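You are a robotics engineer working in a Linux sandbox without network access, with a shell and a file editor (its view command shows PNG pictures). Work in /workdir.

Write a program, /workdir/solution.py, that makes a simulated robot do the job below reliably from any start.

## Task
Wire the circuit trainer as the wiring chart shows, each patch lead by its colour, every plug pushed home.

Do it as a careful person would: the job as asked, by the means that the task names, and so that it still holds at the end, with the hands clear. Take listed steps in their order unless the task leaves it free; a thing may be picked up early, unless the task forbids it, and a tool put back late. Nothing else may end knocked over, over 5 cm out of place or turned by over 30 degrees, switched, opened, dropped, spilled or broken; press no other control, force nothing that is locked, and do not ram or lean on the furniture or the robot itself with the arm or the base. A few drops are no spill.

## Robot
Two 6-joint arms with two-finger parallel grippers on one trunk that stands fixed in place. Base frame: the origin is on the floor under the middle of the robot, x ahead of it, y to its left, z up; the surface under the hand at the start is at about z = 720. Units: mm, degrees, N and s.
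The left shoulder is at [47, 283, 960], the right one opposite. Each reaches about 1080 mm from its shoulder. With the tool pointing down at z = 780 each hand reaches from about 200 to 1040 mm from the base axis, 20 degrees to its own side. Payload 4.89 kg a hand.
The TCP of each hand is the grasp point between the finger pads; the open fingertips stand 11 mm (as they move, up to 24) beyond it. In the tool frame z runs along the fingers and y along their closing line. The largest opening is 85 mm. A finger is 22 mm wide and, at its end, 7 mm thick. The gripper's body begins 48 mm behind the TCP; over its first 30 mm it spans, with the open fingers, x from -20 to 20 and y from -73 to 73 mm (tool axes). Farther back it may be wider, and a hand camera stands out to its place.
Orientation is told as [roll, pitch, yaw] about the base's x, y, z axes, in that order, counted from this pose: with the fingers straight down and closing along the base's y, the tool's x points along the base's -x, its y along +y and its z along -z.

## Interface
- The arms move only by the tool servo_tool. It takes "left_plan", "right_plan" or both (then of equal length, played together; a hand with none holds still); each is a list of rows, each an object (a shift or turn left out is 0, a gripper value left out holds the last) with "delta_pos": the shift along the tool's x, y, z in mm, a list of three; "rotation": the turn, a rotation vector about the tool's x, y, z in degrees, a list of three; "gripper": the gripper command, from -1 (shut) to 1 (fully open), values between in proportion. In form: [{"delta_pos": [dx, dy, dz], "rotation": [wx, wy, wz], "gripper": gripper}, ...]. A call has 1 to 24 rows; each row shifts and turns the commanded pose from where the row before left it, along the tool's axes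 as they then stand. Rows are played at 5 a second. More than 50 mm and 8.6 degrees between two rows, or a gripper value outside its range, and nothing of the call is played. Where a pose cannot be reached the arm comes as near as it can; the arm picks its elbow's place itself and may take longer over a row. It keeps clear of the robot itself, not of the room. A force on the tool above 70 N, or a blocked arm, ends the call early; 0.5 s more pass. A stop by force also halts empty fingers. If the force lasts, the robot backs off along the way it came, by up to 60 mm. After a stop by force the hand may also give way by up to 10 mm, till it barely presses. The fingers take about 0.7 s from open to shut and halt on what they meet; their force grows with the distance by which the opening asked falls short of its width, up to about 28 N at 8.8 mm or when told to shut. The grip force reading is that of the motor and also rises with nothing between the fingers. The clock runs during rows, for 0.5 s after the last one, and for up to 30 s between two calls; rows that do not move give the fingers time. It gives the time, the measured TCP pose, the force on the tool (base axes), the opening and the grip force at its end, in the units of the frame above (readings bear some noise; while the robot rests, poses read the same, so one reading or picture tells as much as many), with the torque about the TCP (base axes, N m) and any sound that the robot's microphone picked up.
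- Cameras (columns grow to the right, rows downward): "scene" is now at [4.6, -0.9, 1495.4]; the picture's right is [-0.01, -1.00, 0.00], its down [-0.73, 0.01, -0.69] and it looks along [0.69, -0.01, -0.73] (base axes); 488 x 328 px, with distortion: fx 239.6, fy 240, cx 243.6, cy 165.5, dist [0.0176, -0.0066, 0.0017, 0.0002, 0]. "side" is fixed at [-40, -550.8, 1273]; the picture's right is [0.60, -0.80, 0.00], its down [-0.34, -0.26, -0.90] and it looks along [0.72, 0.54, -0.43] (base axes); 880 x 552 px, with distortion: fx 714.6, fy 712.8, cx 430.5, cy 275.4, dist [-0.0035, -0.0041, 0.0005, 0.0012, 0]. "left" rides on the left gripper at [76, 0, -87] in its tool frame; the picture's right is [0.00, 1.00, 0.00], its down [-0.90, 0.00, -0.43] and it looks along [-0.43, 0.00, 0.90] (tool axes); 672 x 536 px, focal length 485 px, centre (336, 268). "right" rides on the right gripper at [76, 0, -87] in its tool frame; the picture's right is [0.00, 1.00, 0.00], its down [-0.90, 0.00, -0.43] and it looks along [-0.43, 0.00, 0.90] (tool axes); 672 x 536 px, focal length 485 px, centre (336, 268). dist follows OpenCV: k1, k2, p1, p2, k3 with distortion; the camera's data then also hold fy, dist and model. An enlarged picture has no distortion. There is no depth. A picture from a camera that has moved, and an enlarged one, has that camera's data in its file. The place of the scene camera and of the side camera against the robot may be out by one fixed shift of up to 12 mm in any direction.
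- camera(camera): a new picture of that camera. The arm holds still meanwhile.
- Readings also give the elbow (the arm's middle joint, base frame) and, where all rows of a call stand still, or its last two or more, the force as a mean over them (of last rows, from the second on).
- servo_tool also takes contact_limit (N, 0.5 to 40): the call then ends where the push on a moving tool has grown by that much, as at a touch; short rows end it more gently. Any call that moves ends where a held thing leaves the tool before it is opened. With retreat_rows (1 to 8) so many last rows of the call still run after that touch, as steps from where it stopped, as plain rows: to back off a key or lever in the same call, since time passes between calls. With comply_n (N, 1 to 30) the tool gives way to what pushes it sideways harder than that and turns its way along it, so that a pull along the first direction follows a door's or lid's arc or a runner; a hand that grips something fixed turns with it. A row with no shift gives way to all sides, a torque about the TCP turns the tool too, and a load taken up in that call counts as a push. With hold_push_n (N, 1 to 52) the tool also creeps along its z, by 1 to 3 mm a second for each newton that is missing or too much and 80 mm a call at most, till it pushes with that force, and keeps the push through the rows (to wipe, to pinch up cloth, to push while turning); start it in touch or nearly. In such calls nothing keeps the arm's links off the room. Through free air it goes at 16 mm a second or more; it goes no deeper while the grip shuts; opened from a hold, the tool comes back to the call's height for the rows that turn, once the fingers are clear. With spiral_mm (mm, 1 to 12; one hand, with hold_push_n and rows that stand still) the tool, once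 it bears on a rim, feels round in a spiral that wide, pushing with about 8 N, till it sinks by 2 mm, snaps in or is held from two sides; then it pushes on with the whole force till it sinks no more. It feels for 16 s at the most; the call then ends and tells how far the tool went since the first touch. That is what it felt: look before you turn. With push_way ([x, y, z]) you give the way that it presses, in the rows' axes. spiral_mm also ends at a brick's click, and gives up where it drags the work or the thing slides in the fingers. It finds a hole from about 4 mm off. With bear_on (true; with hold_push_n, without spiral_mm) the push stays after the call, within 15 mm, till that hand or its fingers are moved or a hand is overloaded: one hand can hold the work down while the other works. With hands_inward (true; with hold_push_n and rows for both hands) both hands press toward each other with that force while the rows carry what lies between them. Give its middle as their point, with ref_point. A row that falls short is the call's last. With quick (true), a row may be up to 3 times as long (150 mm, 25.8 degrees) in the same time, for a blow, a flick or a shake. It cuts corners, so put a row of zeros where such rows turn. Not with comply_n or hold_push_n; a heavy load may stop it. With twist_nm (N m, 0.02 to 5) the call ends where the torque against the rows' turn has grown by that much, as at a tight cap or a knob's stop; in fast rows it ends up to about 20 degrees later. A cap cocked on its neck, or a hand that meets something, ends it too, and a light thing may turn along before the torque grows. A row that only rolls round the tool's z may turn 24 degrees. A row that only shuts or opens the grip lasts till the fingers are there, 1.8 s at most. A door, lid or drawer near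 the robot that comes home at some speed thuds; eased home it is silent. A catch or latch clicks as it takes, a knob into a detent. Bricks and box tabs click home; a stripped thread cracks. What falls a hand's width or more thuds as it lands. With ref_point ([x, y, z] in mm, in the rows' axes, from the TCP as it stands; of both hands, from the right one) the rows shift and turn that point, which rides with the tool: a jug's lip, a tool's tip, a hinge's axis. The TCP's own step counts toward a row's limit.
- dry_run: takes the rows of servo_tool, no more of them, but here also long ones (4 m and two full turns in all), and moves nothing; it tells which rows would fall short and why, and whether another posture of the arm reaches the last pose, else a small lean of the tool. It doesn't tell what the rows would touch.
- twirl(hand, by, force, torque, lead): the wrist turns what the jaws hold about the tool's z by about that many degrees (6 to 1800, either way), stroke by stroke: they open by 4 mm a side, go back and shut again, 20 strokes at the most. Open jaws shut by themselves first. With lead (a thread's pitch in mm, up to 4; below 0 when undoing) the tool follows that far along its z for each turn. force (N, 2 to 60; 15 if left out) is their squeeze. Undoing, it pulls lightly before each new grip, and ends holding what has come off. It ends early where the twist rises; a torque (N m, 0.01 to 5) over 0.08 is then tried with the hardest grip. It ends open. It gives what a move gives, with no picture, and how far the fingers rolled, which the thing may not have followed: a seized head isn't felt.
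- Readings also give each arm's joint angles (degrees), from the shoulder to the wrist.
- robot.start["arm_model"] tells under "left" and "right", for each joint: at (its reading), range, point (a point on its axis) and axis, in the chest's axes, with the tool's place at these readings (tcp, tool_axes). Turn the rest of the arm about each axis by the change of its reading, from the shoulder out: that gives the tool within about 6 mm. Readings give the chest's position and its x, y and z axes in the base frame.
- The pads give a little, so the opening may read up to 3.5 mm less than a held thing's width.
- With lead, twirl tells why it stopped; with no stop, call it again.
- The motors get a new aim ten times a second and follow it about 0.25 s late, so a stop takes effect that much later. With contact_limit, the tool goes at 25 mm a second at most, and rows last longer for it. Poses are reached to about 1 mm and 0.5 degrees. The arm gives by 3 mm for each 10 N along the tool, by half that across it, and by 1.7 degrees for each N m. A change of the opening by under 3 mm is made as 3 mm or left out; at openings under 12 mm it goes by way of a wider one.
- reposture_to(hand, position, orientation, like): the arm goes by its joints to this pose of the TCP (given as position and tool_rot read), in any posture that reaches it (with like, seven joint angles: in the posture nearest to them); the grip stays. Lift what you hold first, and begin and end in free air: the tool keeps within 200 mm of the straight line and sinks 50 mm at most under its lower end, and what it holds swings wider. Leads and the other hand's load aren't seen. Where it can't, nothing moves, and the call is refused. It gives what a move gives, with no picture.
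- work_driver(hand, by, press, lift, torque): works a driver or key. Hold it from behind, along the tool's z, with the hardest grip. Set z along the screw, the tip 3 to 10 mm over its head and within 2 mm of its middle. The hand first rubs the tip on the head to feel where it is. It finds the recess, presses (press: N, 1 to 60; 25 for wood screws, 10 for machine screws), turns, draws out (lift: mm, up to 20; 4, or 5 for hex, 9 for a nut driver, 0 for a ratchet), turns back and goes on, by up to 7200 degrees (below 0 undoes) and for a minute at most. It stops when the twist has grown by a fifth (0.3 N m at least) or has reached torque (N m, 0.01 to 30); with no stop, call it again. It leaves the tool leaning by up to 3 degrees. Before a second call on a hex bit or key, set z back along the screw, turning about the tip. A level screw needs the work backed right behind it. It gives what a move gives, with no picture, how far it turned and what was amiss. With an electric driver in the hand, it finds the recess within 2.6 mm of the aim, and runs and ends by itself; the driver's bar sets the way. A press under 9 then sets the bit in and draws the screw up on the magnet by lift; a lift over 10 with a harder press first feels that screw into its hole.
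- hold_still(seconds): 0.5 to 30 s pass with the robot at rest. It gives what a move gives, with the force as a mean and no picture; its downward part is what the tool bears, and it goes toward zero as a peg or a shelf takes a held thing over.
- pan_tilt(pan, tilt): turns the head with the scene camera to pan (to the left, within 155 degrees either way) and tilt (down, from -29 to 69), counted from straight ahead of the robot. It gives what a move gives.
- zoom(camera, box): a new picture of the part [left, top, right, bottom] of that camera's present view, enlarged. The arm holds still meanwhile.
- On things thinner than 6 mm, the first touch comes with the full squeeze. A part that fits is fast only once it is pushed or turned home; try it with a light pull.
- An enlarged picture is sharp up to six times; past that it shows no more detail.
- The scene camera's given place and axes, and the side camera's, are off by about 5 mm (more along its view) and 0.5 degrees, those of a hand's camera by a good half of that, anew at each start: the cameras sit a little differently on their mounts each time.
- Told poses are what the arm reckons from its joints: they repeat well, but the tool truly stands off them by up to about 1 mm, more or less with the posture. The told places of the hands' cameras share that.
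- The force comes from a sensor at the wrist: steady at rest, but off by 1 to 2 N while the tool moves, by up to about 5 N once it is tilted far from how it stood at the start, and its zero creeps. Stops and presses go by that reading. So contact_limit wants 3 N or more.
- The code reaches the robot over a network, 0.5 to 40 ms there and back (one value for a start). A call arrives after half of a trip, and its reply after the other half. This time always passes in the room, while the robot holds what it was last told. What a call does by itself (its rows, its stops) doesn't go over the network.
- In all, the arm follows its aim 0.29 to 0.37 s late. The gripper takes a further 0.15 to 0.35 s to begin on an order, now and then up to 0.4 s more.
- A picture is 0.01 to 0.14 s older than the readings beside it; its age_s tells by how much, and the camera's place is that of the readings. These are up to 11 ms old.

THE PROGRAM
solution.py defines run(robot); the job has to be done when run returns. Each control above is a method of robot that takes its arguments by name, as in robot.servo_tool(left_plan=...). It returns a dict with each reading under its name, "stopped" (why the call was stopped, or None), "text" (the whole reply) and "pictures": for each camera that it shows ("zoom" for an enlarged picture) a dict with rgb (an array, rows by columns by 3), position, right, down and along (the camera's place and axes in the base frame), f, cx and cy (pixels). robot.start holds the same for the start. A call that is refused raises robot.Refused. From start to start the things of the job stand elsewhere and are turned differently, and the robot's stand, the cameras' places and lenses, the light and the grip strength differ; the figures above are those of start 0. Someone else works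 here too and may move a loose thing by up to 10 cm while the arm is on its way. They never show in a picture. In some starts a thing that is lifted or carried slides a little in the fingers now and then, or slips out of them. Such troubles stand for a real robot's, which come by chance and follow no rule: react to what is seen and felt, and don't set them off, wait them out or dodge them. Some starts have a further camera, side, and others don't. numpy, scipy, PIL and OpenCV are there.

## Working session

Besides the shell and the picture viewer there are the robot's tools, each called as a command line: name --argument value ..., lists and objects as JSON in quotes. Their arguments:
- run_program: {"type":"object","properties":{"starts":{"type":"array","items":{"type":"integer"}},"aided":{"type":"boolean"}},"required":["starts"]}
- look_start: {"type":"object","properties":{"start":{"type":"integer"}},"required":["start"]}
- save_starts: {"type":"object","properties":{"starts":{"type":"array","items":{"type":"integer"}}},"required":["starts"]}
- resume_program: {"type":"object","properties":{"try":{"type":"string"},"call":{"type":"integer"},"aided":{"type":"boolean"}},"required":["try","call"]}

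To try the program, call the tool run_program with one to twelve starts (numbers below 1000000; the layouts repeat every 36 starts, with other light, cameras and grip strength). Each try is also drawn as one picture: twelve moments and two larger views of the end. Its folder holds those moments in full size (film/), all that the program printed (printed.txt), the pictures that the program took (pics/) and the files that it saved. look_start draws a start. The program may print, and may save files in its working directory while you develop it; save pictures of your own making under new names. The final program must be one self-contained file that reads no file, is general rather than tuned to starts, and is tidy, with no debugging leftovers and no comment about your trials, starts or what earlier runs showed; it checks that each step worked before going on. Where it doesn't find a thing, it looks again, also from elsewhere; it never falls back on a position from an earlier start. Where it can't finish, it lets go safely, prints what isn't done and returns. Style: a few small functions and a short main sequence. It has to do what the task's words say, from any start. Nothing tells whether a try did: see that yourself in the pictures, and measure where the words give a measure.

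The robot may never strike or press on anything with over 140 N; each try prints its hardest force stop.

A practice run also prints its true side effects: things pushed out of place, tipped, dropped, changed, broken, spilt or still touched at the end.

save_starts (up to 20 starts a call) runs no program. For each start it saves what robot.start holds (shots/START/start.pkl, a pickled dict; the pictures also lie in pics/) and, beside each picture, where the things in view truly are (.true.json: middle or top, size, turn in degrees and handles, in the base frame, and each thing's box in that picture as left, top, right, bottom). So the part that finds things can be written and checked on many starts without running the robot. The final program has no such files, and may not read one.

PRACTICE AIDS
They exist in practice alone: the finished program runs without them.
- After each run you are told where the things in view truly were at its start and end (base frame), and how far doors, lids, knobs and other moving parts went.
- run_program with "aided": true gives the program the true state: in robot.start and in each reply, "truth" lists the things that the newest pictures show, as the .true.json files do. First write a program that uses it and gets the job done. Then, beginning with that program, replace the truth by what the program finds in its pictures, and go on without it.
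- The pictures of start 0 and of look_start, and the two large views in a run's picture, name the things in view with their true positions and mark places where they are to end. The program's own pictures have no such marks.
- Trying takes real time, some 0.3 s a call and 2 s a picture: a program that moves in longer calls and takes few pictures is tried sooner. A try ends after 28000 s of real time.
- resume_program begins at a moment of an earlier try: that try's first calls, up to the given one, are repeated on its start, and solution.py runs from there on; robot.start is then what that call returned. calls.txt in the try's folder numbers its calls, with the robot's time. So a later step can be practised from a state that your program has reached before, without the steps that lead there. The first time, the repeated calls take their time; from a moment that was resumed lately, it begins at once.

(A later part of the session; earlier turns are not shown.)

```bash
cd /workdir; ls; wc -l src/*.py; cat src/a_base.py src/b_hand.py
```

```text
__pycache__
dev
pics
runs
shots
solution.py
src
start0
  308 src/a_base.py
  162 src/b_hand.py
  171 src/c_view.py
  305 src/d_plug.py
  192 src/e_plan.py
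  192 src/f_work.py
  305 src/g_job.py
 1635 total
"""Wires the circuit trainer as its wiring chart shows.

The hand cameras are calibrated on the trainer's sockets and the chart is read. Then, plug by
plug: find it from several views, take it so that it can be stood upright, set its pin into
the socket and press it home from above. A plug that lies too awkwardly for that is first
drawn into the open by its cord. Lengths are in mm, angles in degrees, forces in N.
"""
from collections import Counter, namedtuple
from functools import lru_cache
from itertools import combinations, product

import cv2
import numpy as np
from scipy import ndimage
from scipy.optimize import least_squares
from scipy.sparse.csgraph import dijkstra
from scipy.spatial import ConvexHull, cKDTree
from scipy.spatial.transform import Rotation

UP = np.array([0.0, 0.0, 1.0])
SIDE = {"left": 1, "right": -1}

# The kit's frame: origin in the middle of the panel's face, x towards the devices, y to the left.
# The trainer stands loose on its board; the panel's frame, which is the kit's at first, slides with it.
TERMINALS = ("L", "95", "97", "13", "A1", "N", "96", "98", "14", "A2")
TERMINAL_INKS = ("red", "black", "black", "green", "yellow", "blue", "black", "black", "green", "yellow")
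SOCKETS = np.array([[x, y, 0.0] for x in (-18, -62) for y in (125, 55, 5, -60, -125)])
SOCKET_RADIUS = 8.5
TABLE_Z, PANEL_HEIGHT, BOARD_Z = 720.0, 53.0, -44.0
BOARD_BOXES = np.array([
    [[-900, -1200, -90], [900, 1200, -PANEL_HEIGHT]],  # table
    [[-220, -370, -90], [110, 370, BOARD_Z]],          # board
    [[40, 175, -90], [70, 355, -26]],                  # racks
    [[40, -355, -90], [70, -175, -26]]])
TRAINER_BOXES = np.array([
    [[-90, -160, -90], [90, 160, 0]],        # case
    [[21, 8, -9], [80, 59, 53]],             # relay
    [[21, -151, -9], [82, -99, 53]],         # contactor
    [[37, 112, -9], [63, 138, 17]],          # lamp
    [[34, -76, -9], [66, -42, 18]]], float)  # start button
SURROUNDINGS = np.array([
    [[125, -1200, 600], [900, 1200, 1200]],          # wall shelves
    [[415, -1200, -90], [900, 1200, 1200]]], float)  # wall

# The chart's frame: origin in the middle of the card's lower edge, x into the card, z up along it.
CHART_RINGS = np.array([[0.0, y, z] for z in (194, 105) for y in (151, 62, -3, -85, -168)])
CHART_BOX = np.array([[-3.0, -213, -10], [40, 213, 305]])
CHART_LEAN = 30.0
COLOURS = ("red", "black", "yellow", "blue")

# A plug, measured from the middle of its body along its axis; the cord leaves sideways by a boot.
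PLUG_RADIUS, PLUG_HALF, PIN_LENGTH = 6.5, 17.0, 14.0
BOOT_AT, BOOT_END, CORD_LENGTH = 7.0, 17.0, 350.0

# The hand, in the tool's frame.
PAD_HALF, PAD_END = 11.0, 24.4
CAMERA_AT = np.array([76.0, 0.0, -87.0])
CAMERA_AXES = np.array([[0.0, -0.9033, -0.429], [1.0, 0.0, 0.0], [0.0, -0.429, 0.9033]])
TOOL_DOWN = np.diag([-1.0, 1.0, -1.0])
GUARD = 12.0          # the push at which a careful move stops
CARRY_HEIGHT = 115.0  # of the hand over the panel

# Where a survey looks from: the camera's lean towards the robot and towards its own side.
VIEWPOINTS = ((27, 0), (6, 25), (-13, 0), (6, -25), (0, 0), (30, -28), (30, 28), (42, 0), (15, 12), (15, -12))
FURTHER_VIEWPOINTS = ((30, 28), (0, 0), (-18, 22), (30, -28), (-18, -22), (0, 40), (42, 0), (0, -40), (-28, 0))


class Trouble(Exception):
    """A step did not work."""


class NoWay(Trouble):
    """A hand cannot get to where it is wanted."""


class Lost(Trouble):
    """None of a lead's loose plugs can be found and reached."""


# ---------------------------------------------------------------- geometry

def unit(v):
    v = np.asarray(v, float)
    return v / np.maximum(np.linalg.norm(v, axis=-1, keepdims=True), 1e-9)


def dot(a, b):
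    return np.sum(a * b, axis=-1)


def norm(v):
    return np.linalg.norm(v, axis=-1)


def between(a, b):
    return np.degrees(np.arctan2(norm(np.cross(a, b)), dot(a, b)))


def wrap(angle):
    return (angle + 180.0) % 360.0 - 180.0


def turn(vector):
    return Rotation.from_rotvec(vector, degrees=True).as_matrix()


def spin(angle):
    return turn(np.multiply.outer(angle, UP))


def square_to(v, axis):
    return unit(v - axis * dot(v, axis)[..., None])


def swing(a, b, most=180.0):
    """The shortest turn that takes direction a to direction b, or only so much of it."""
    return turn(unit(np.cross(a, b)) * np.minimum(between(a, b), most)[..., None])


def around(axis, count):
    """Evenly spread directions square to an axis."""
    first = square_to(np.eye(3)[np.argmin(np.abs(axis))], axis)
    angle = np.linspace(0, 2 * np.pi, count, endpoint=False)[:, None]
    return first * np.cos(angle) + np.cross(axis, first) * np.sin(angle)


def grid(*ranges):
    return np.stack(np.meshgrid(*ranges, indexing="ij"), -1).reshape(-1, len(ranges))


def box_distance(points, box):
    over = np.abs(points - box.mean(0).astype(points.dtype)) - ((box[1] - box[0]) / 2).astype(points.dtype)
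    x, y, z = np.moveaxis(over, -1, 0)
    outside = np.sqrt(np.maximum(x, 0) ** 2 + np.maximum(y, 0) ** 2 + np.maximum(z, 0) ** 2)
    return outside + np.minimum(np.maximum(np.maximum(x, y), z), 0)


class Pose(namedtuple("Pose", "p R")):
    """A place and its axes, or a stack of them."""

    def world(self, points):
        return self.p[..., None, :] + np.asarray(points, float) @ np.swapaxes(self.R, -1, -2)

    def point(self, point):
        return self.p + self.R @ np.asarray(point, float)

    def local(self, points):
        return (points - self.p[..., None, :]) @ self.R

    def shifted(self, by):
        return Pose(self.p + by, self.R)

    def back(self, by):
        return Pose(self.p - by * self.R[..., 2], self.R)

    def pick(self, index):
        return Pose(self.p[index], self.R[index])


def stack(poses):
    return Pose(np.concatenate([pose.p.reshape(-1, 3) for pose in poses]),
                np.concatenate([pose.R.reshape(-1, 3, 3) for pose in poses]))


def stretch(start, goal, step, laps=0):
    """Poses on the straight way to a goal; the tool rolls the short way, or by so many laps more."""
    swung = Rotation.from_matrix(swing(start.R[:, 2], goal.R[:, 2])).as_rotvec(degrees=True)
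    rest = (turn(swung) @ start.R).T @ goal.R
    roll = np.degrees(np.arctan2(rest[1, 0], rest[0, 0])) + 360 * laps
    count = int(max(1, np.ceil(norm(goal.p - start.p) / step), np.ceil(np.hypot(norm(swung), roll) / 8)))
    share = np.arange(1, count + 1) / count
    return Pose(start.p + np.outer(share, goal.p - start.p), turn(np.outer(share, swung)) @ start.R @ spin(share * roll))


def halved(path):
    """The poses of a path after its first, and those half-way between them."""
    turns = Rotation.from_matrix(path.R[1:] @ np.swapaxes(path.R[:-1], 1, 2)).as_rotvec(degrees=True)
    return stack([path.pick(slice(1, None)), Pose((path.p[1:] + path.p[:-1]) / 2, turn(turns / 2) @ path.R[:-1])])


def remounted(camera, mount):
    return Pose(camera.point(mount[:3]), camera.R @ turn(mount[3:]))


# ---------------------------------------------------------------- the arm and what it must keep clear of

class Arm:
    """Closed-form kinematics of one arm, in the posture that it starts in."""

    def __init__(self, start, side):
        model, used = start["arm_model"][side], [0, 1, 3, 4, 5, 6]
        chest = np.array(start["chest position"])
        point, axis = np.array(model["point"])[used] + chest, np.array(model["axis"])[used]
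        tool = Pose(np.array(model["tcp"]) + chest, np.array(model["tool_axes"]).T)
        self.base, across = point[0], axis[1]
        self.hand_length = (tool.p - point[4]) @ tool.R[:, 2]
        wrist = tool.point([0, 0, -self.hand_length])
        links = np.array([point[2] - point[1], point[3] - point[2], wrist - point[4]])
        self.upper, self.fore, self.link = norm(np.cross(links, across))
        self.offset = (wrist - self.base) @ across
        self.sign = np.sign([axis[0, 2], 1, axis[2] @ across, axis[3] @ across,
                             axis[4] @ np.cross(across, UP), axis[5] @ tool.R[:, 2]])
        self.range = np.array(model["range"])[used]
        self.zero = np.array(model["at"])[used] - self.sign * self.angles(stack([tool]))[0][0]

    def angles(self, poses):
        tool = poses.R[..., 2]
        wrist = poses.p - self.hand_length * tool
        x, y, _ = (wrist - self.base).T
        heading = np.arctan2(y, x) - np.arcsin(np.clip(self.offset / np.hypot(x, y), -1, 1))
        out = np.stack([np.cos(heading), np.sin(heading), 0 * heading], -1)
        across = np.cross(UP, out)
        link = unit(np.cross(tool, across))
        knuckle = wrist - self.link * link
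        u, w = dot(knuckle - self.base, out), knuckle[:, 2] - self.base[2]
        bend = np.arccos(np.clip((u * u + w * w - self.upper ** 2 - self.fore ** 2) / (2 * self.upper * self.fore), -1, 1))
        lift = np.arctan2(u, w) - np.arctan2(self.fore * np.sin(bend), self.upper + self.fore * np.cos(bend))
        nod = np.arctan2(dot(link, out), link[:, 2]) - lift - bend
        sway = -np.arccos(np.clip(dot(tool, across), -1, 1))
        roll = np.arctan2(dot(link, poses.R[..., 1]), -dot(link, poses.R[..., 0]))
        spine = [wrist + 110 * tool, wrist + 55 * tool, wrist, wrist + 15 * link, knuckle,
                 knuckle - self.offset / 2 * across, knuckle - self.offset * across]
        return np.degrees(np.stack([heading, lift, bend, nod, sway, roll], -1)), np.stack(spine, 1)

    def solve(self, poses):
        """Joint angles, their least margin to a limit or a singular posture, and points along the wrist."""
        angles, spine = self.angles(poses)
        middle = self.range.mean(1)
        joints = middle + wrap(self.zero + self.sign * angles - middle)
        to_limit = np.minimum(joints - self.range[:, 0], self.range[:, 1] - joints).min(1)
        to_singular = np.minimum(71 - np.abs(angles[:, 2] - 86), 68 - np.abs(angles[:, 4] + 90))
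        return joints, np.minimum(to_limit, to_singular), spine


def hand_boxes(opening):
    """The hand as boxes in the tool's frame, each with the spacing at which it is probed."""
    gap = opening / 2
    end = PAD_END - 57 + np.sqrt(57 ** 2 - (gap - 6.5) ** 2)
    half = [([-PAD_HALF, gap, end - 14], [PAD_HALF, gap + 7, end], 4),
            ([-PAD_HALF, gap, end - 38], [PAD_HALF, gap + 7, end - 14], 12),
            ([-8, gap + 7, end - 38], [8, gap + 13, end - 6], 6),
            ([-15, gap, end - 70], [15, gap + 33, end - 40], 17),
            ([-21, 0, -95], [21, 64 + gap / 3, -52], 25)]
    mirrored = [([a[0], -b[1], a[2]], [b[0], -a[1], b[2]], spacing) for a, b, spacing in half]
    body = [([-58, -19, -130], [100, 19, -80], 25), ([-34, -38, -150], [34, 38, -92], 30)]
    return [(np.array([a, b], float), spacing) for a, b, spacing in half + mirrored + body]


@lru_cache
def hand_points(opening):
    points = []
    for box, spacing in hand_boxes(opening):
        filled = grid(*[np.linspace(a, b, int(np.ceil((b - a) / spacing)) + 1) for a, b in box.T])
        points.append(filled[box_distance(filled, box) > -0.01])
    return np.concatenate(points)


def hand_distance(poses, opening, points):
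    """For each pose and each point, how near the hand comes to the point."""
    local = poses.local(points).astype(np.float32)
    return np.min([box_distance(local, box) for box, _ in hand_boxes(opening)], 0)


class Room:
    """Where the kit, its panel and the chart stand, what is printed on the panel and which sockets hold a plug."""

    def __init__(self, kit, chart):
        self.kit, self.chart, self.prints, self.plugged = kit, chart, {}, set()
        self.slid = Pose(np.zeros(3), np.eye(3))

    @property
    def panel(self):
        return Pose(self.kit.point(self.slid.p), self.kit.R @ self.slid.R)

    def socket(self, name):
        return self.panel.point(SOCKETS[TERMINALS.index(name)])

    def kit_distance(self, points, fixed=BOARD_BOXES, loose=TRAINER_BOXES):
        """How far points are from these boxes of the kit and of the trainer."""
        on_kit, on_panel = (frame.local(points).astype(np.float32) for frame in (self.kit, self.panel))
        return np.min([box_distance(on_kit, box) for box in fixed] + [box_distance(on_panel, box) for box in loose], 0)

    def ground(self, point):
        """The place on the kit's surface at a point's x and y."""
        column = np.array([[point[0], point[1], z] for z in np.arange(TABLE_Z - 5, TABLE_Z + 130, 0.5)])
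        return column[np.argmax(self.kit_distance(column) > 0)]

    def lies_flat(self, point):
        """Whether a cord seen at this point lies on the table, the board or the panel."""
        return point[2] - 7 < self.ground(point)[2] < self.kit.p[2] + 1

    def chart_distance(self, points):
        return box_distance(self.chart.local(points), CHART_BOX)

    def distance(self, points):
        """How far points are from all that must not be hit, with some play at the sides."""
        plugs = [SOCKETS[TERMINALS.index(name)] + [[-6, -6, 0], [6, 6, 2 * PLUG_HALF]] for name in self.plugged]
        play = np.array([[-0.7, -0.7, 0], [0.7, 0.7, 0]])
        fixed, loose = np.array([*BOARD_BOXES, *SURROUNDINGS]) + play, np.array([*TRAINER_BOXES, *plugs]) + play
        return np.minimum(self.kit_distance(points, fixed, loose), self.chart_distance(points) - 2)

    def clearance(self, arm, poses, probes, play=4.0):
        """For each pose, the gap between these things and the arm with its probes; far below 0 where the joints lack play."""
        _, margin, spine = arm.solve(poses)
        wrist = np.minimum(self.distance(spine) - [45, 48, 65, 65, 70, 60, 70], norm(spine[..., :2]) - 240).min(1)
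        gap = np.where(margin > play, wrist, margin - 200)
        gap[gap > 0] = np.minimum(gap[gap > 0], self.distance(poses.pick(gap > 0).world(probes)).min(1))
        return gap


class Hand:
    """Moves one hand and takes its pictures."""

    def __init__(self, robot, side):
        self.robot, self.side, self.arm = robot, side, Arm(robot.start, side)
        self.reply, self.opening, self.load = robot.start, 85.0, np.zeros((0, 3))
        self.mount, self.white, self.kit = np.zeros(6), np.ones(3), None
        self.aim, self.rest = self.pose, Pose(np.array([400.0, 520.0 * SIDE[side], 1060.0]), TOOL_DOWN)

    @property
    def pose(self):
        turned = Rotation.from_euler("xyz", self.reply[self.side + "_tool_rot"], degrees=True).as_matrix()
        return Pose(np.array(self.reply[self.side + "_position"], float), turned @ TOOL_DOWN)

    @property
    def force(self):
        return np.array(self.reply[self.side + "_force"], float)

    @property
    def width(self):
        return self.reply[self.side + "_width"]

    @property
    def holds(self):
        return len(self.load) > 0 and self.width > 0.6

    @property
    def probes(self):
        """Points on the hand and on what it holds, in the tool's frame."""
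        return np.concatenate([hand_points(max(self.opening, 13.0)), self.load])

    def play(self, rows, **options):
        """Plays rows; tells why they were stopped, or None."""
        for first in range(0, len(rows), 24):
            self.reply = self.robot.servo_tool(**{self.side + "_plan": rows[first:first + 24]}, **options)
            if self.reply["stopped"]:
                self.aim = self.pose
                return self.reply["stopped"]
        return None

    def rows(self, path):
        before = stack([self.aim, path.pick(slice(-1))])
        shifts = np.einsum("nji,nj->ni", before.R, path.p - before.p)
        turns = Rotation.from_matrix(np.swapaxes(before.R, 1, 2) @ path.R).as_rotvec(degrees=True)
        return [{"delta_pos": shift.tolist(), "rotation": rotation.tolist()} for shift, rotation in zip(shifts, turns)]

    def reaches(self, path):
        """Whether the robot, which also keeps clear of itself, could follow a path."""
        rows = self.rows(path.pick(np.unique(np.linspace(0, len(path.p) - 1, 24).astype(int))))
        return "every row is in reach" in self.robot.dry_run(**{self.side + "_plan": rows})["text"]

    def follow(self, path, rest=0, **options):
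        rows, self.aim = self.rows(path), path.pick(-1)
        return self.play(rows + [{}] * rest, **options)

    def move(self, goal, step=40.0, **options):
        return self.follow(stretch(self.aim, goal, step), **options)

    def carefully(self, goal, step):
        stopped = self.move(goal, step, contact_limit=GUARD)
        if stopped:
            raise Trouble("the %s hand was %s" % (self.side, stopped))

    def rise(self, room, height, limit=GUARD):
        """Lifts the hand to that height, or as far as the arm has room and its joints have play."""
        path = stretch(self.aim, self.aim.shifted((height - self.aim.p[2]) * UP), 10)
        free = np.cumprod(room.clearance(self.arm, path, CAMERA_AT[None], 3) > 0) > 0
        if height > self.aim.p[2] and free.any():
            self.follow(path.pick(free), contact_limit=limit)

    def get_free(self, room):
        """Moves the hand a little way out of a place from which no clear way starts."""
        shifts = 60 * unit(grid([-1, 0, 1], [-1, 0, 1], [0, 1]))
        poses = stack([self.aim.shifted(shift) for shift in shifts] + [stretch(self.aim, self.rest, 60).pick(0)])
        if room.clearance(self.arm, stack([self.aim]), self.probes, 2)[0] < 3:
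            self.move(poses.pick(np.argmax(room.clearance(self.arm, poses, self.probes))), step=10, contact_limit=GUARD)

    def grip(self, opening):
        self.load = self.load[:0]
        if opening != self.opening:
            self.opening = opening
            self.play([{"gripper": opening / 42.5 - 1}])

    def route(self, room, goal, start=None, above=0.0, probes=None):
        """A clear path to the goal, or None: straight, or up, across (at least that high) and down."""
        start, probes = start or self.aim, self.probes if probes is None else probes
        at_start, at_goal = room.clearance(self.arm, stack([start, goal]), probes, 0)
        if at_start < -100 or at_goal < 0:
            return None
        margin = np.clip(min(at_start, at_goal) - 1, 0, 10)
        for lift, laps in product((0, 40, 100, 200), (0, 1, -1)):
            top = max(start.p[2], goal.p[2], above) + lift
            a, b = (pose.shifted(UP * (top - pose.p[2]) * (lift + above > 0)) for pose in (start, goal))
            legs = [stretch(start, a, 45), stretch(a, b, 45, laps), stretch(b, goal, 45)]
            path = stack([leg for leg, needed in zip(legs, (norm(a.p - start.p), 1, norm(b.p - goal.p))) if needed])
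            if np.abs(np.diff(self.arm.solve(stack([start, path]))[0], axis=0)).max() < 40:
                if room.clearance(self.arm, halved(stack([start, path])), probes, 1).min() > margin:
                    return path
        return None

    def way(self, room, goals, above=0.0):
        """A path to the first of these poses that the hand can get to."""
        for goal in goals:
            path = self.route(room, goal, above=above)
            if path and self.reaches(path):
                return path
        raise NoWay("there is no clear way for the %s hand" % self.side)

    def go(self, path, **options):
        """Follows a path and comes to rest in free air."""
        stopped = self.follow(path, rest=2, **options)
        self.aim = self.pose
        if stopped or norm(self.aim.p - path.p[-1]) > 15:
            raise Trouble("the %s hand did not arrive (%s)" % (self.side, stopped or "out of reach"))

    def tow(self, path, pull):
        """Follows a path in short pieces, so that a slight pull is told from what tilting does to the force reading."""
        for first in range(0, len(path.p), 4):
            piece = path.pick(slice(first, first + 4))
            self.go(piece, contact_limit=pull + 0.11 * between(piece.R[-1, 2], self.aim.R[2]))

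    def park(self, room):
        if norm(self.aim.p - self.rest.p) > 15:
            self.go(self.way(room, [self.rest]))

    def picture(self):
        return View(self.robot.camera(camera=self.side)["pictures"][self.side], self)

    def close_up(self, point, size):
        """An enlarged picture, that many mm wide, of a point in view."""
        camera = remounted(Pose(self.pose.point(CAMERA_AT), self.pose.R @ CAMERA_AXES), self.mount)
        lens, (x, y, z) = self.robot.start["pictures"][self.side], camera.local(point[None])[0]
        half, extent = lens["f"] * size / z / 2, np.array(lens["rgb"].shape[1::-1])
        middle = np.clip(lens["f"] * np.array([x, y]) / z + [lens["cx"], lens["cy"]], half, extent - half)
        box = np.r_[middle - half, middle + half].round().astype(int).tolist()
        return View(self.robot.zoom(camera=self.side, box=box)["pictures"]["zoom"], self)

    def look(self, room, target, lean, distance, yaws=(0, -25, 25, -50, 50)):
        """A picture of the target from that far, leaning by (towards the robot, to the left) degrees, or None."""
        along = turn([-lean[1], -lean[0], 0]) @ -UP
        if room.kit_distance(target - np.outer(np.arange(20, 200, 5), along)).min() < 0:
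            return None
        extras, yaws = grid([0, -30, 40, 90], yaws).T
        level = spin(yaws * SIDE[self.side]) @ TOOL_DOWN
        axes = swing(level @ CAMERA_AXES[:, 2], along) @ level
        goals = Pose(target - np.outer(distance + extras, along) - axes @ CAMERA_AT, axes)
        try:
            self.go(self.way(room, map(goals.pick, np.flatnonzero(room.clearance(self.arm, goals, self.probes) > 25))))
        except NoWay:
            return None
        return self.picture()

    def survey(self, room, target, distance, count=4, viewpoints=VIEWPOINTS):
        """Pictures of a place from several sides."""
        self.grip(85.0)
        views, target = [], room.ground(target) + 10 * UP
        for back, aside in viewpoints:
            view = len(views) < count and self.look(room, target, (back, aside * SIDE[self.side]), distance)
            views += [view] if view else []
        return views
```

```bash
cd /workdir; cat src/f_work.py
```

```text
# ---------------------------------------------------------------- handling one plug

# Where a pin is tried round a socket's middle: in the plane of the pads, in which its place is less sure, and across.
PECKS = sorted(((0.8 + 1.3 * (along + across / 2), 0.95 * across) for across in range(-2, 3) for along in range(-5, 6)),
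               key=lambda peck: np.hypot((peck[0] - 0.6) / 2.4, peck[1]))[:29]


def look_again(hand, room, colour, plug, stiffness, slides=(0,)):
    """A plug's pose in one enlarged picture, with no score if its colour is wrong; it may have slid along itself by so much."""
    view, best = hand.close_up(plug.centre + 7 * plug.pin, 80), None
    for slide in slides:
        centre, pin, share = fit_body([view], room, colour, plug.centre + slide * plug.pin, plug.pin, (5, 4, 3, 2, 1.5, 1), stiffness)
        if best is None or share > best.score + 0.15:
            best = Plug(centre, pin, square_to(plug.boot, pin), share)
        if best.score > 0.45:
            break
    body = (best.surface + best.centre) / 2
    foreign = max(np.mean(view.sample(tint(view, other), body) > 0.5) for other in set(COLOURS) - {colour, "black"})
    return best if foreign < 0.6 else best._replace(score=0.0)


def find_in_hand(hand, room, colour, held):
    """Where a held plug now sits. It may slide along itself, but it stays flat between the pads."""
    closing = np.array([0.0, 1.0, 0.0])
    held = held._replace(centre=held.centre * (1 - closing), pin=square_to(held.pin, closing))
    ways = np.kron(np.eye(2), hand.pose.R @ np.c_[np.cross(closing, held.pin), closing, held.pin])
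    stiffness = ways @ np.diag([0.8, 0.3, 0.02, 1.0, 0.8, 0.1]) @ ways.T
    seen = look_again(hand, room, colour, held.out_of(hand.pose), stiffness, (0, 6, -6, 13))
    return seen.within(hand.pose) if seen.score > 0.35 else held


def twist(hand, room, plug):
    """Turns a held plug about its axis to either side and back, as far as the hand has room."""
    for sense in (1, -1):
        turns = turn(np.outer(np.arange(0, 65, 8), sense * plug.pin))
        path = Pose(plug.centre + turns @ (hand.aim.p - plug.centre), turns @ hand.aim.R)
        free = np.flatnonzero(np.cumprod(room.clearance(hand.arm, path, hand_points(13.0)) > 2))
        if len(free) > 1:
            hand.follow(path.pick(np.r_[free[1:], free[::-1]]))


def pull_out(hand, room, plug):
    """Draws a standing plug out of its hole, too gently to lift the kit; tells whether it sat so tight that it had to be twisted."""
    unloaded, start, pull, tight = hand.force, hand.pose, 0.0, False
    for _ in range(14):
        if pull > 7:
            tight = True
            twist(hand, room, plug)
        hand.move(hand.aim.shifted(np.clip(((hand.force - unloaded) @ plug.pin - 16) / 3.3, -5, 0) * plug.pin))
        pull = (hand.force - unloaded) @ plug.pin
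        if (start.p - hand.pose.p) @ plug.pin > PIN_LENGTH:
            break
    if pull > 5 or not hand.holds:
        hand.grip(22.0)
        raise Trouble("the plug still sits tight")
    return tight


def close_in(hand, pose, on_ground):
    """Brings the open fingers to a grasp; for a cord on the ground they go on till they touch, and stay in touch as they shut."""
    ready, end = pose.back(10), pose.shifted(-10 * on_ground * UP)
    if hand.follow(stack([stretch(hand.aim, ready, 10), stretch(ready, pose, 2), stretch(pose, end, 1.5)]), contact_limit=6):
        if (pose.p - hand.pose.p) @ pose.R[:, 2] > 3.5:
            raise Trouble("the fingers met something on their way to the plug")
        hand.move(hand.pose.shifted((-0.3 - hand.opening / 2 * abs(pose.R[2, 1]) if on_ground else 0.5) * UP))


def take(hand, room, colour, plug, grasp):
    """Grips and lifts a plug; gives its pose in the tool's frame, with no score if it may have turned in the fingers."""
    hand.grip(grasp.opening)
    hand.go(hand.way(room, [grasp.pose.back(50)], room.kit.p[2] + CARRY_HEIGHT))
    pose = grasp.pose
    if not grasp.slack:
        seen = look_again(hand, room, colour, plug, 0.5)
        if seen.score < 0.15:
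            raise Trouble("the plug is not where it was seen")
        if seen.score > 0.4:
            change = swing(plug.pin, seen.pin)
            pose, plug = Pose(seen.centre + change @ (pose.p - plug.centre), change @ pose.R), seen
            pose = pose.shifted(UP * np.clip(0.8 - room.clearance(hand.arm, stack([pose]), hand.probes)[0], 0, 2))
    close_in(hand, pose, grasp.slack > 0 and room.lies_flat(pose.point([0, 0, PAD_END])))
    hand.grip(0.0)
    if not (0.6 < hand.width < 8 if grasp.slack else 11.5 < hand.width < 14.2):
        hand.grip(grasp.opening)
        raise Trouble("the fingers did not close on the plug")
    held, top = plug.within(hand.pose), hand.aim.p[2] + 35
    hand.load = held.surface
    if plug.pin[2] < -0.9 and not grasp.slack and pull_out(hand, room, plug):
        held = held._replace(score=0.0)
    hand.carefully(hand.aim.shifted((top - hand.aim.p[2]) * UP), 7)
    return held


def let_go(hand, opening):
    hand.grip(opening)
    hand.carefully(hand.aim.back(35), 10)


def unhook(hand, room, anchor):
    """Frees a cord that has caught on the trainer's devices, by drawing it up from behind them."""
    middle = room.panel.local(np.array([anchor, hand.aim.p]))[:, 1].mean()
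    places = room.panel.world([[x, middle, z] for x in (105, 70, 35) for z in (170, 130)])
    reaching = swing(hand.aim.R[:, 2], unit([1, 0, -1.2])) @ hand.aim.R
    hand.tow(hand.way(room, [Pose(place, axes) for place in places for axes in (reaching, hand.aim.R, TOOL_DOWN)]), 6)
    spread = norm((hand.aim.p - anchor)[:2])
    hand.rise(room, anchor[2] + np.sqrt(max((CORD_LENGTH - 30) ** 2 - spread ** 2, 0)), 4)


def carry(hand, room, poses, above, anchor, slack=0.0):
    """Carries what is held to the first of these poses that the hand has a clear way to, without dragging the trainer."""
    try:
        hand.tow(hand.way(room, poses, above), 4.5)
    except Trouble as trouble:
        if not hand.holds:
            raise
        if slack < 60 and not isinstance(trouble, NoWay):
            unhook(hand, room, anchor)
        hand.tow(hand.way(room, poses), 5)


def lay_down(hand, room, poses, slack, anchor):
    """Lays what the hand holds down at one of these poses."""
    carry(hand, room, [pose.shifted(25 * UP) for pose in poses[:30]], room.kit.p[2] + max(90, 40 + slack), anchor, slack)
    hand.move(hand.aim.shifted(-25 * UP), step=3, contact_limit=5)
    let_go(hand, 28.0)
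    hand.carefully(hand.aim.shifted(50 * UP), 10)


def set_in(hand, room, held, terminal):
    """Lowers a held plug's pin into a socket; where it lands beside the hole, it is tried again close by."""
    touch = Pose(room.socket(terminal) - hand.aim.R @ held.tip, hand.aim.R)
    ways, height = np.array([np.cross(touch.R[:, 1], UP), touch.R[:, 1]]), 6.0
    hand.go(stretch(hand.aim, touch.shifted(height * UP), 8), contact_limit=GUARD)
    for peck in PECKS:
        over = touch.shifted(peck @ ways + height * UP)
        hand.go(stack([over]))
        hand.follow(stack([over, stretch(over, over.shifted(-22 * UP), 1.0)]), contact_limit=5)
        if hand.pose.p[2] < touch.p[2] - 2:
            hand.move(hand.aim.shifted(-14 * UP), step=1.2, contact_limit=16)
        depth = touch.p[2] - hand.pose.p[2]
        if depth > 5.5:
            return
        height = 4 + max(-depth, 0)
        hand.move(hand.aim.shifted((height + depth) * UP))
    hand.move(hand.aim.shifted(30 * UP), step=10)
    raise Trouble("the pin did not find socket " + terminal)


def fingertips_over(hand, room, poses, costs, height):
    """Shuts the fingers above all cords and brings them that high over the cheapest pose in reach; gives that pose."""
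    hand.rise(room, room.kit.p[2] + CARRY_HEIGHT)
    hand.grip(0.0)
    goals = [poses.pick(index).shifted(height * UP) for index in np.argsort(costs) if np.isfinite(costs[index])]
    path = hand.way(room, goals, poses.p[0, 2] + height)
    hand.go(path, contact_limit=GUARD)
    return path.pick(-1).shifted(-height * UP)


def press_home(hand, room, terminal, leads):
    """Presses a plug down with the shut fingertips, ever harder, until it is home; gives how far it still stands out.

    The hand gives way to any push from the side, which would jam the pin.
    """
    top = room.socket(terminal) + (2 * PLUG_HALF + PAD_END - 0.3) * UP
    poses = Pose(np.tile(top, (len(AZIMUTHS), 1)), spin(AZIMUTHS) @ TOOL_DOWN)
    home = fingertips_over(hand, room, poses, 0.02 * turning(poses.R, hand.aim.R) + tangle(poses, 0.0, leads), 24)
    unloaded = hand.force
    hand.move(home.shifted(-6 * UP), step=3, rest=1)
    for _ in range(10):
        push, aside, proud = (hand.force - unloaded)[2], (hand.force - unloaded) * (1 - UP), hand.pose.p[2] - top[2]
        at_bottom = proud < 0.2 and push > 18 or proud < 1.4 and (push > 30 or "snap" in hand.reply["text"])
        if at_bottom or push > 45 and norm(aside) < 3 or proud < -3:
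            break
        hand.move(hand.aim.shifted(0.2 * aside - np.clip((50 - push) / 3.3, 0, 3) * UP), step=2.5, rest=1)
    if hand.move(home.shifted(45 * UP), step=15):
        hand.move(home.shifted(45 * UP), step=15)
    return proud


def sweep_aside(hand, room, terminal, cord, leads, chance):
    """Pushes a cord that lies over a socket aside with the shut fingertips."""
    socket, axes = room.socket(terminal), spin(AZIMUTHS) @ TOOL_DOWN
    ways, offset = axes[:, :, 0], cord.mean(0) - socket
    starts = Pose(socket + (PAD_END + 1.3) * UP - 20 * ways, axes)
    gaps = [room.clearance(hand.arm, starts.shifted(length * ways), hand_points(13.0)) for length in (0, 15, 30, 45)]
    costs = tangle(starts, 0.0, leads) - 0.5 * ways @ offset + chance * DICE.random(len(ways))
    start = fingertips_over(hand, room, starts, np.where(np.min(gaps, 0) > 0.5, costs, np.inf), 55)
    hand.move(start, step=4, contact_limit=4)
    hand.move(hand.aim.shifted(45 * start.R[:, 0]), step=4, contact_limit=5)
    hand.carefully(hand.aim.shifted(70 * UP), 10)
```

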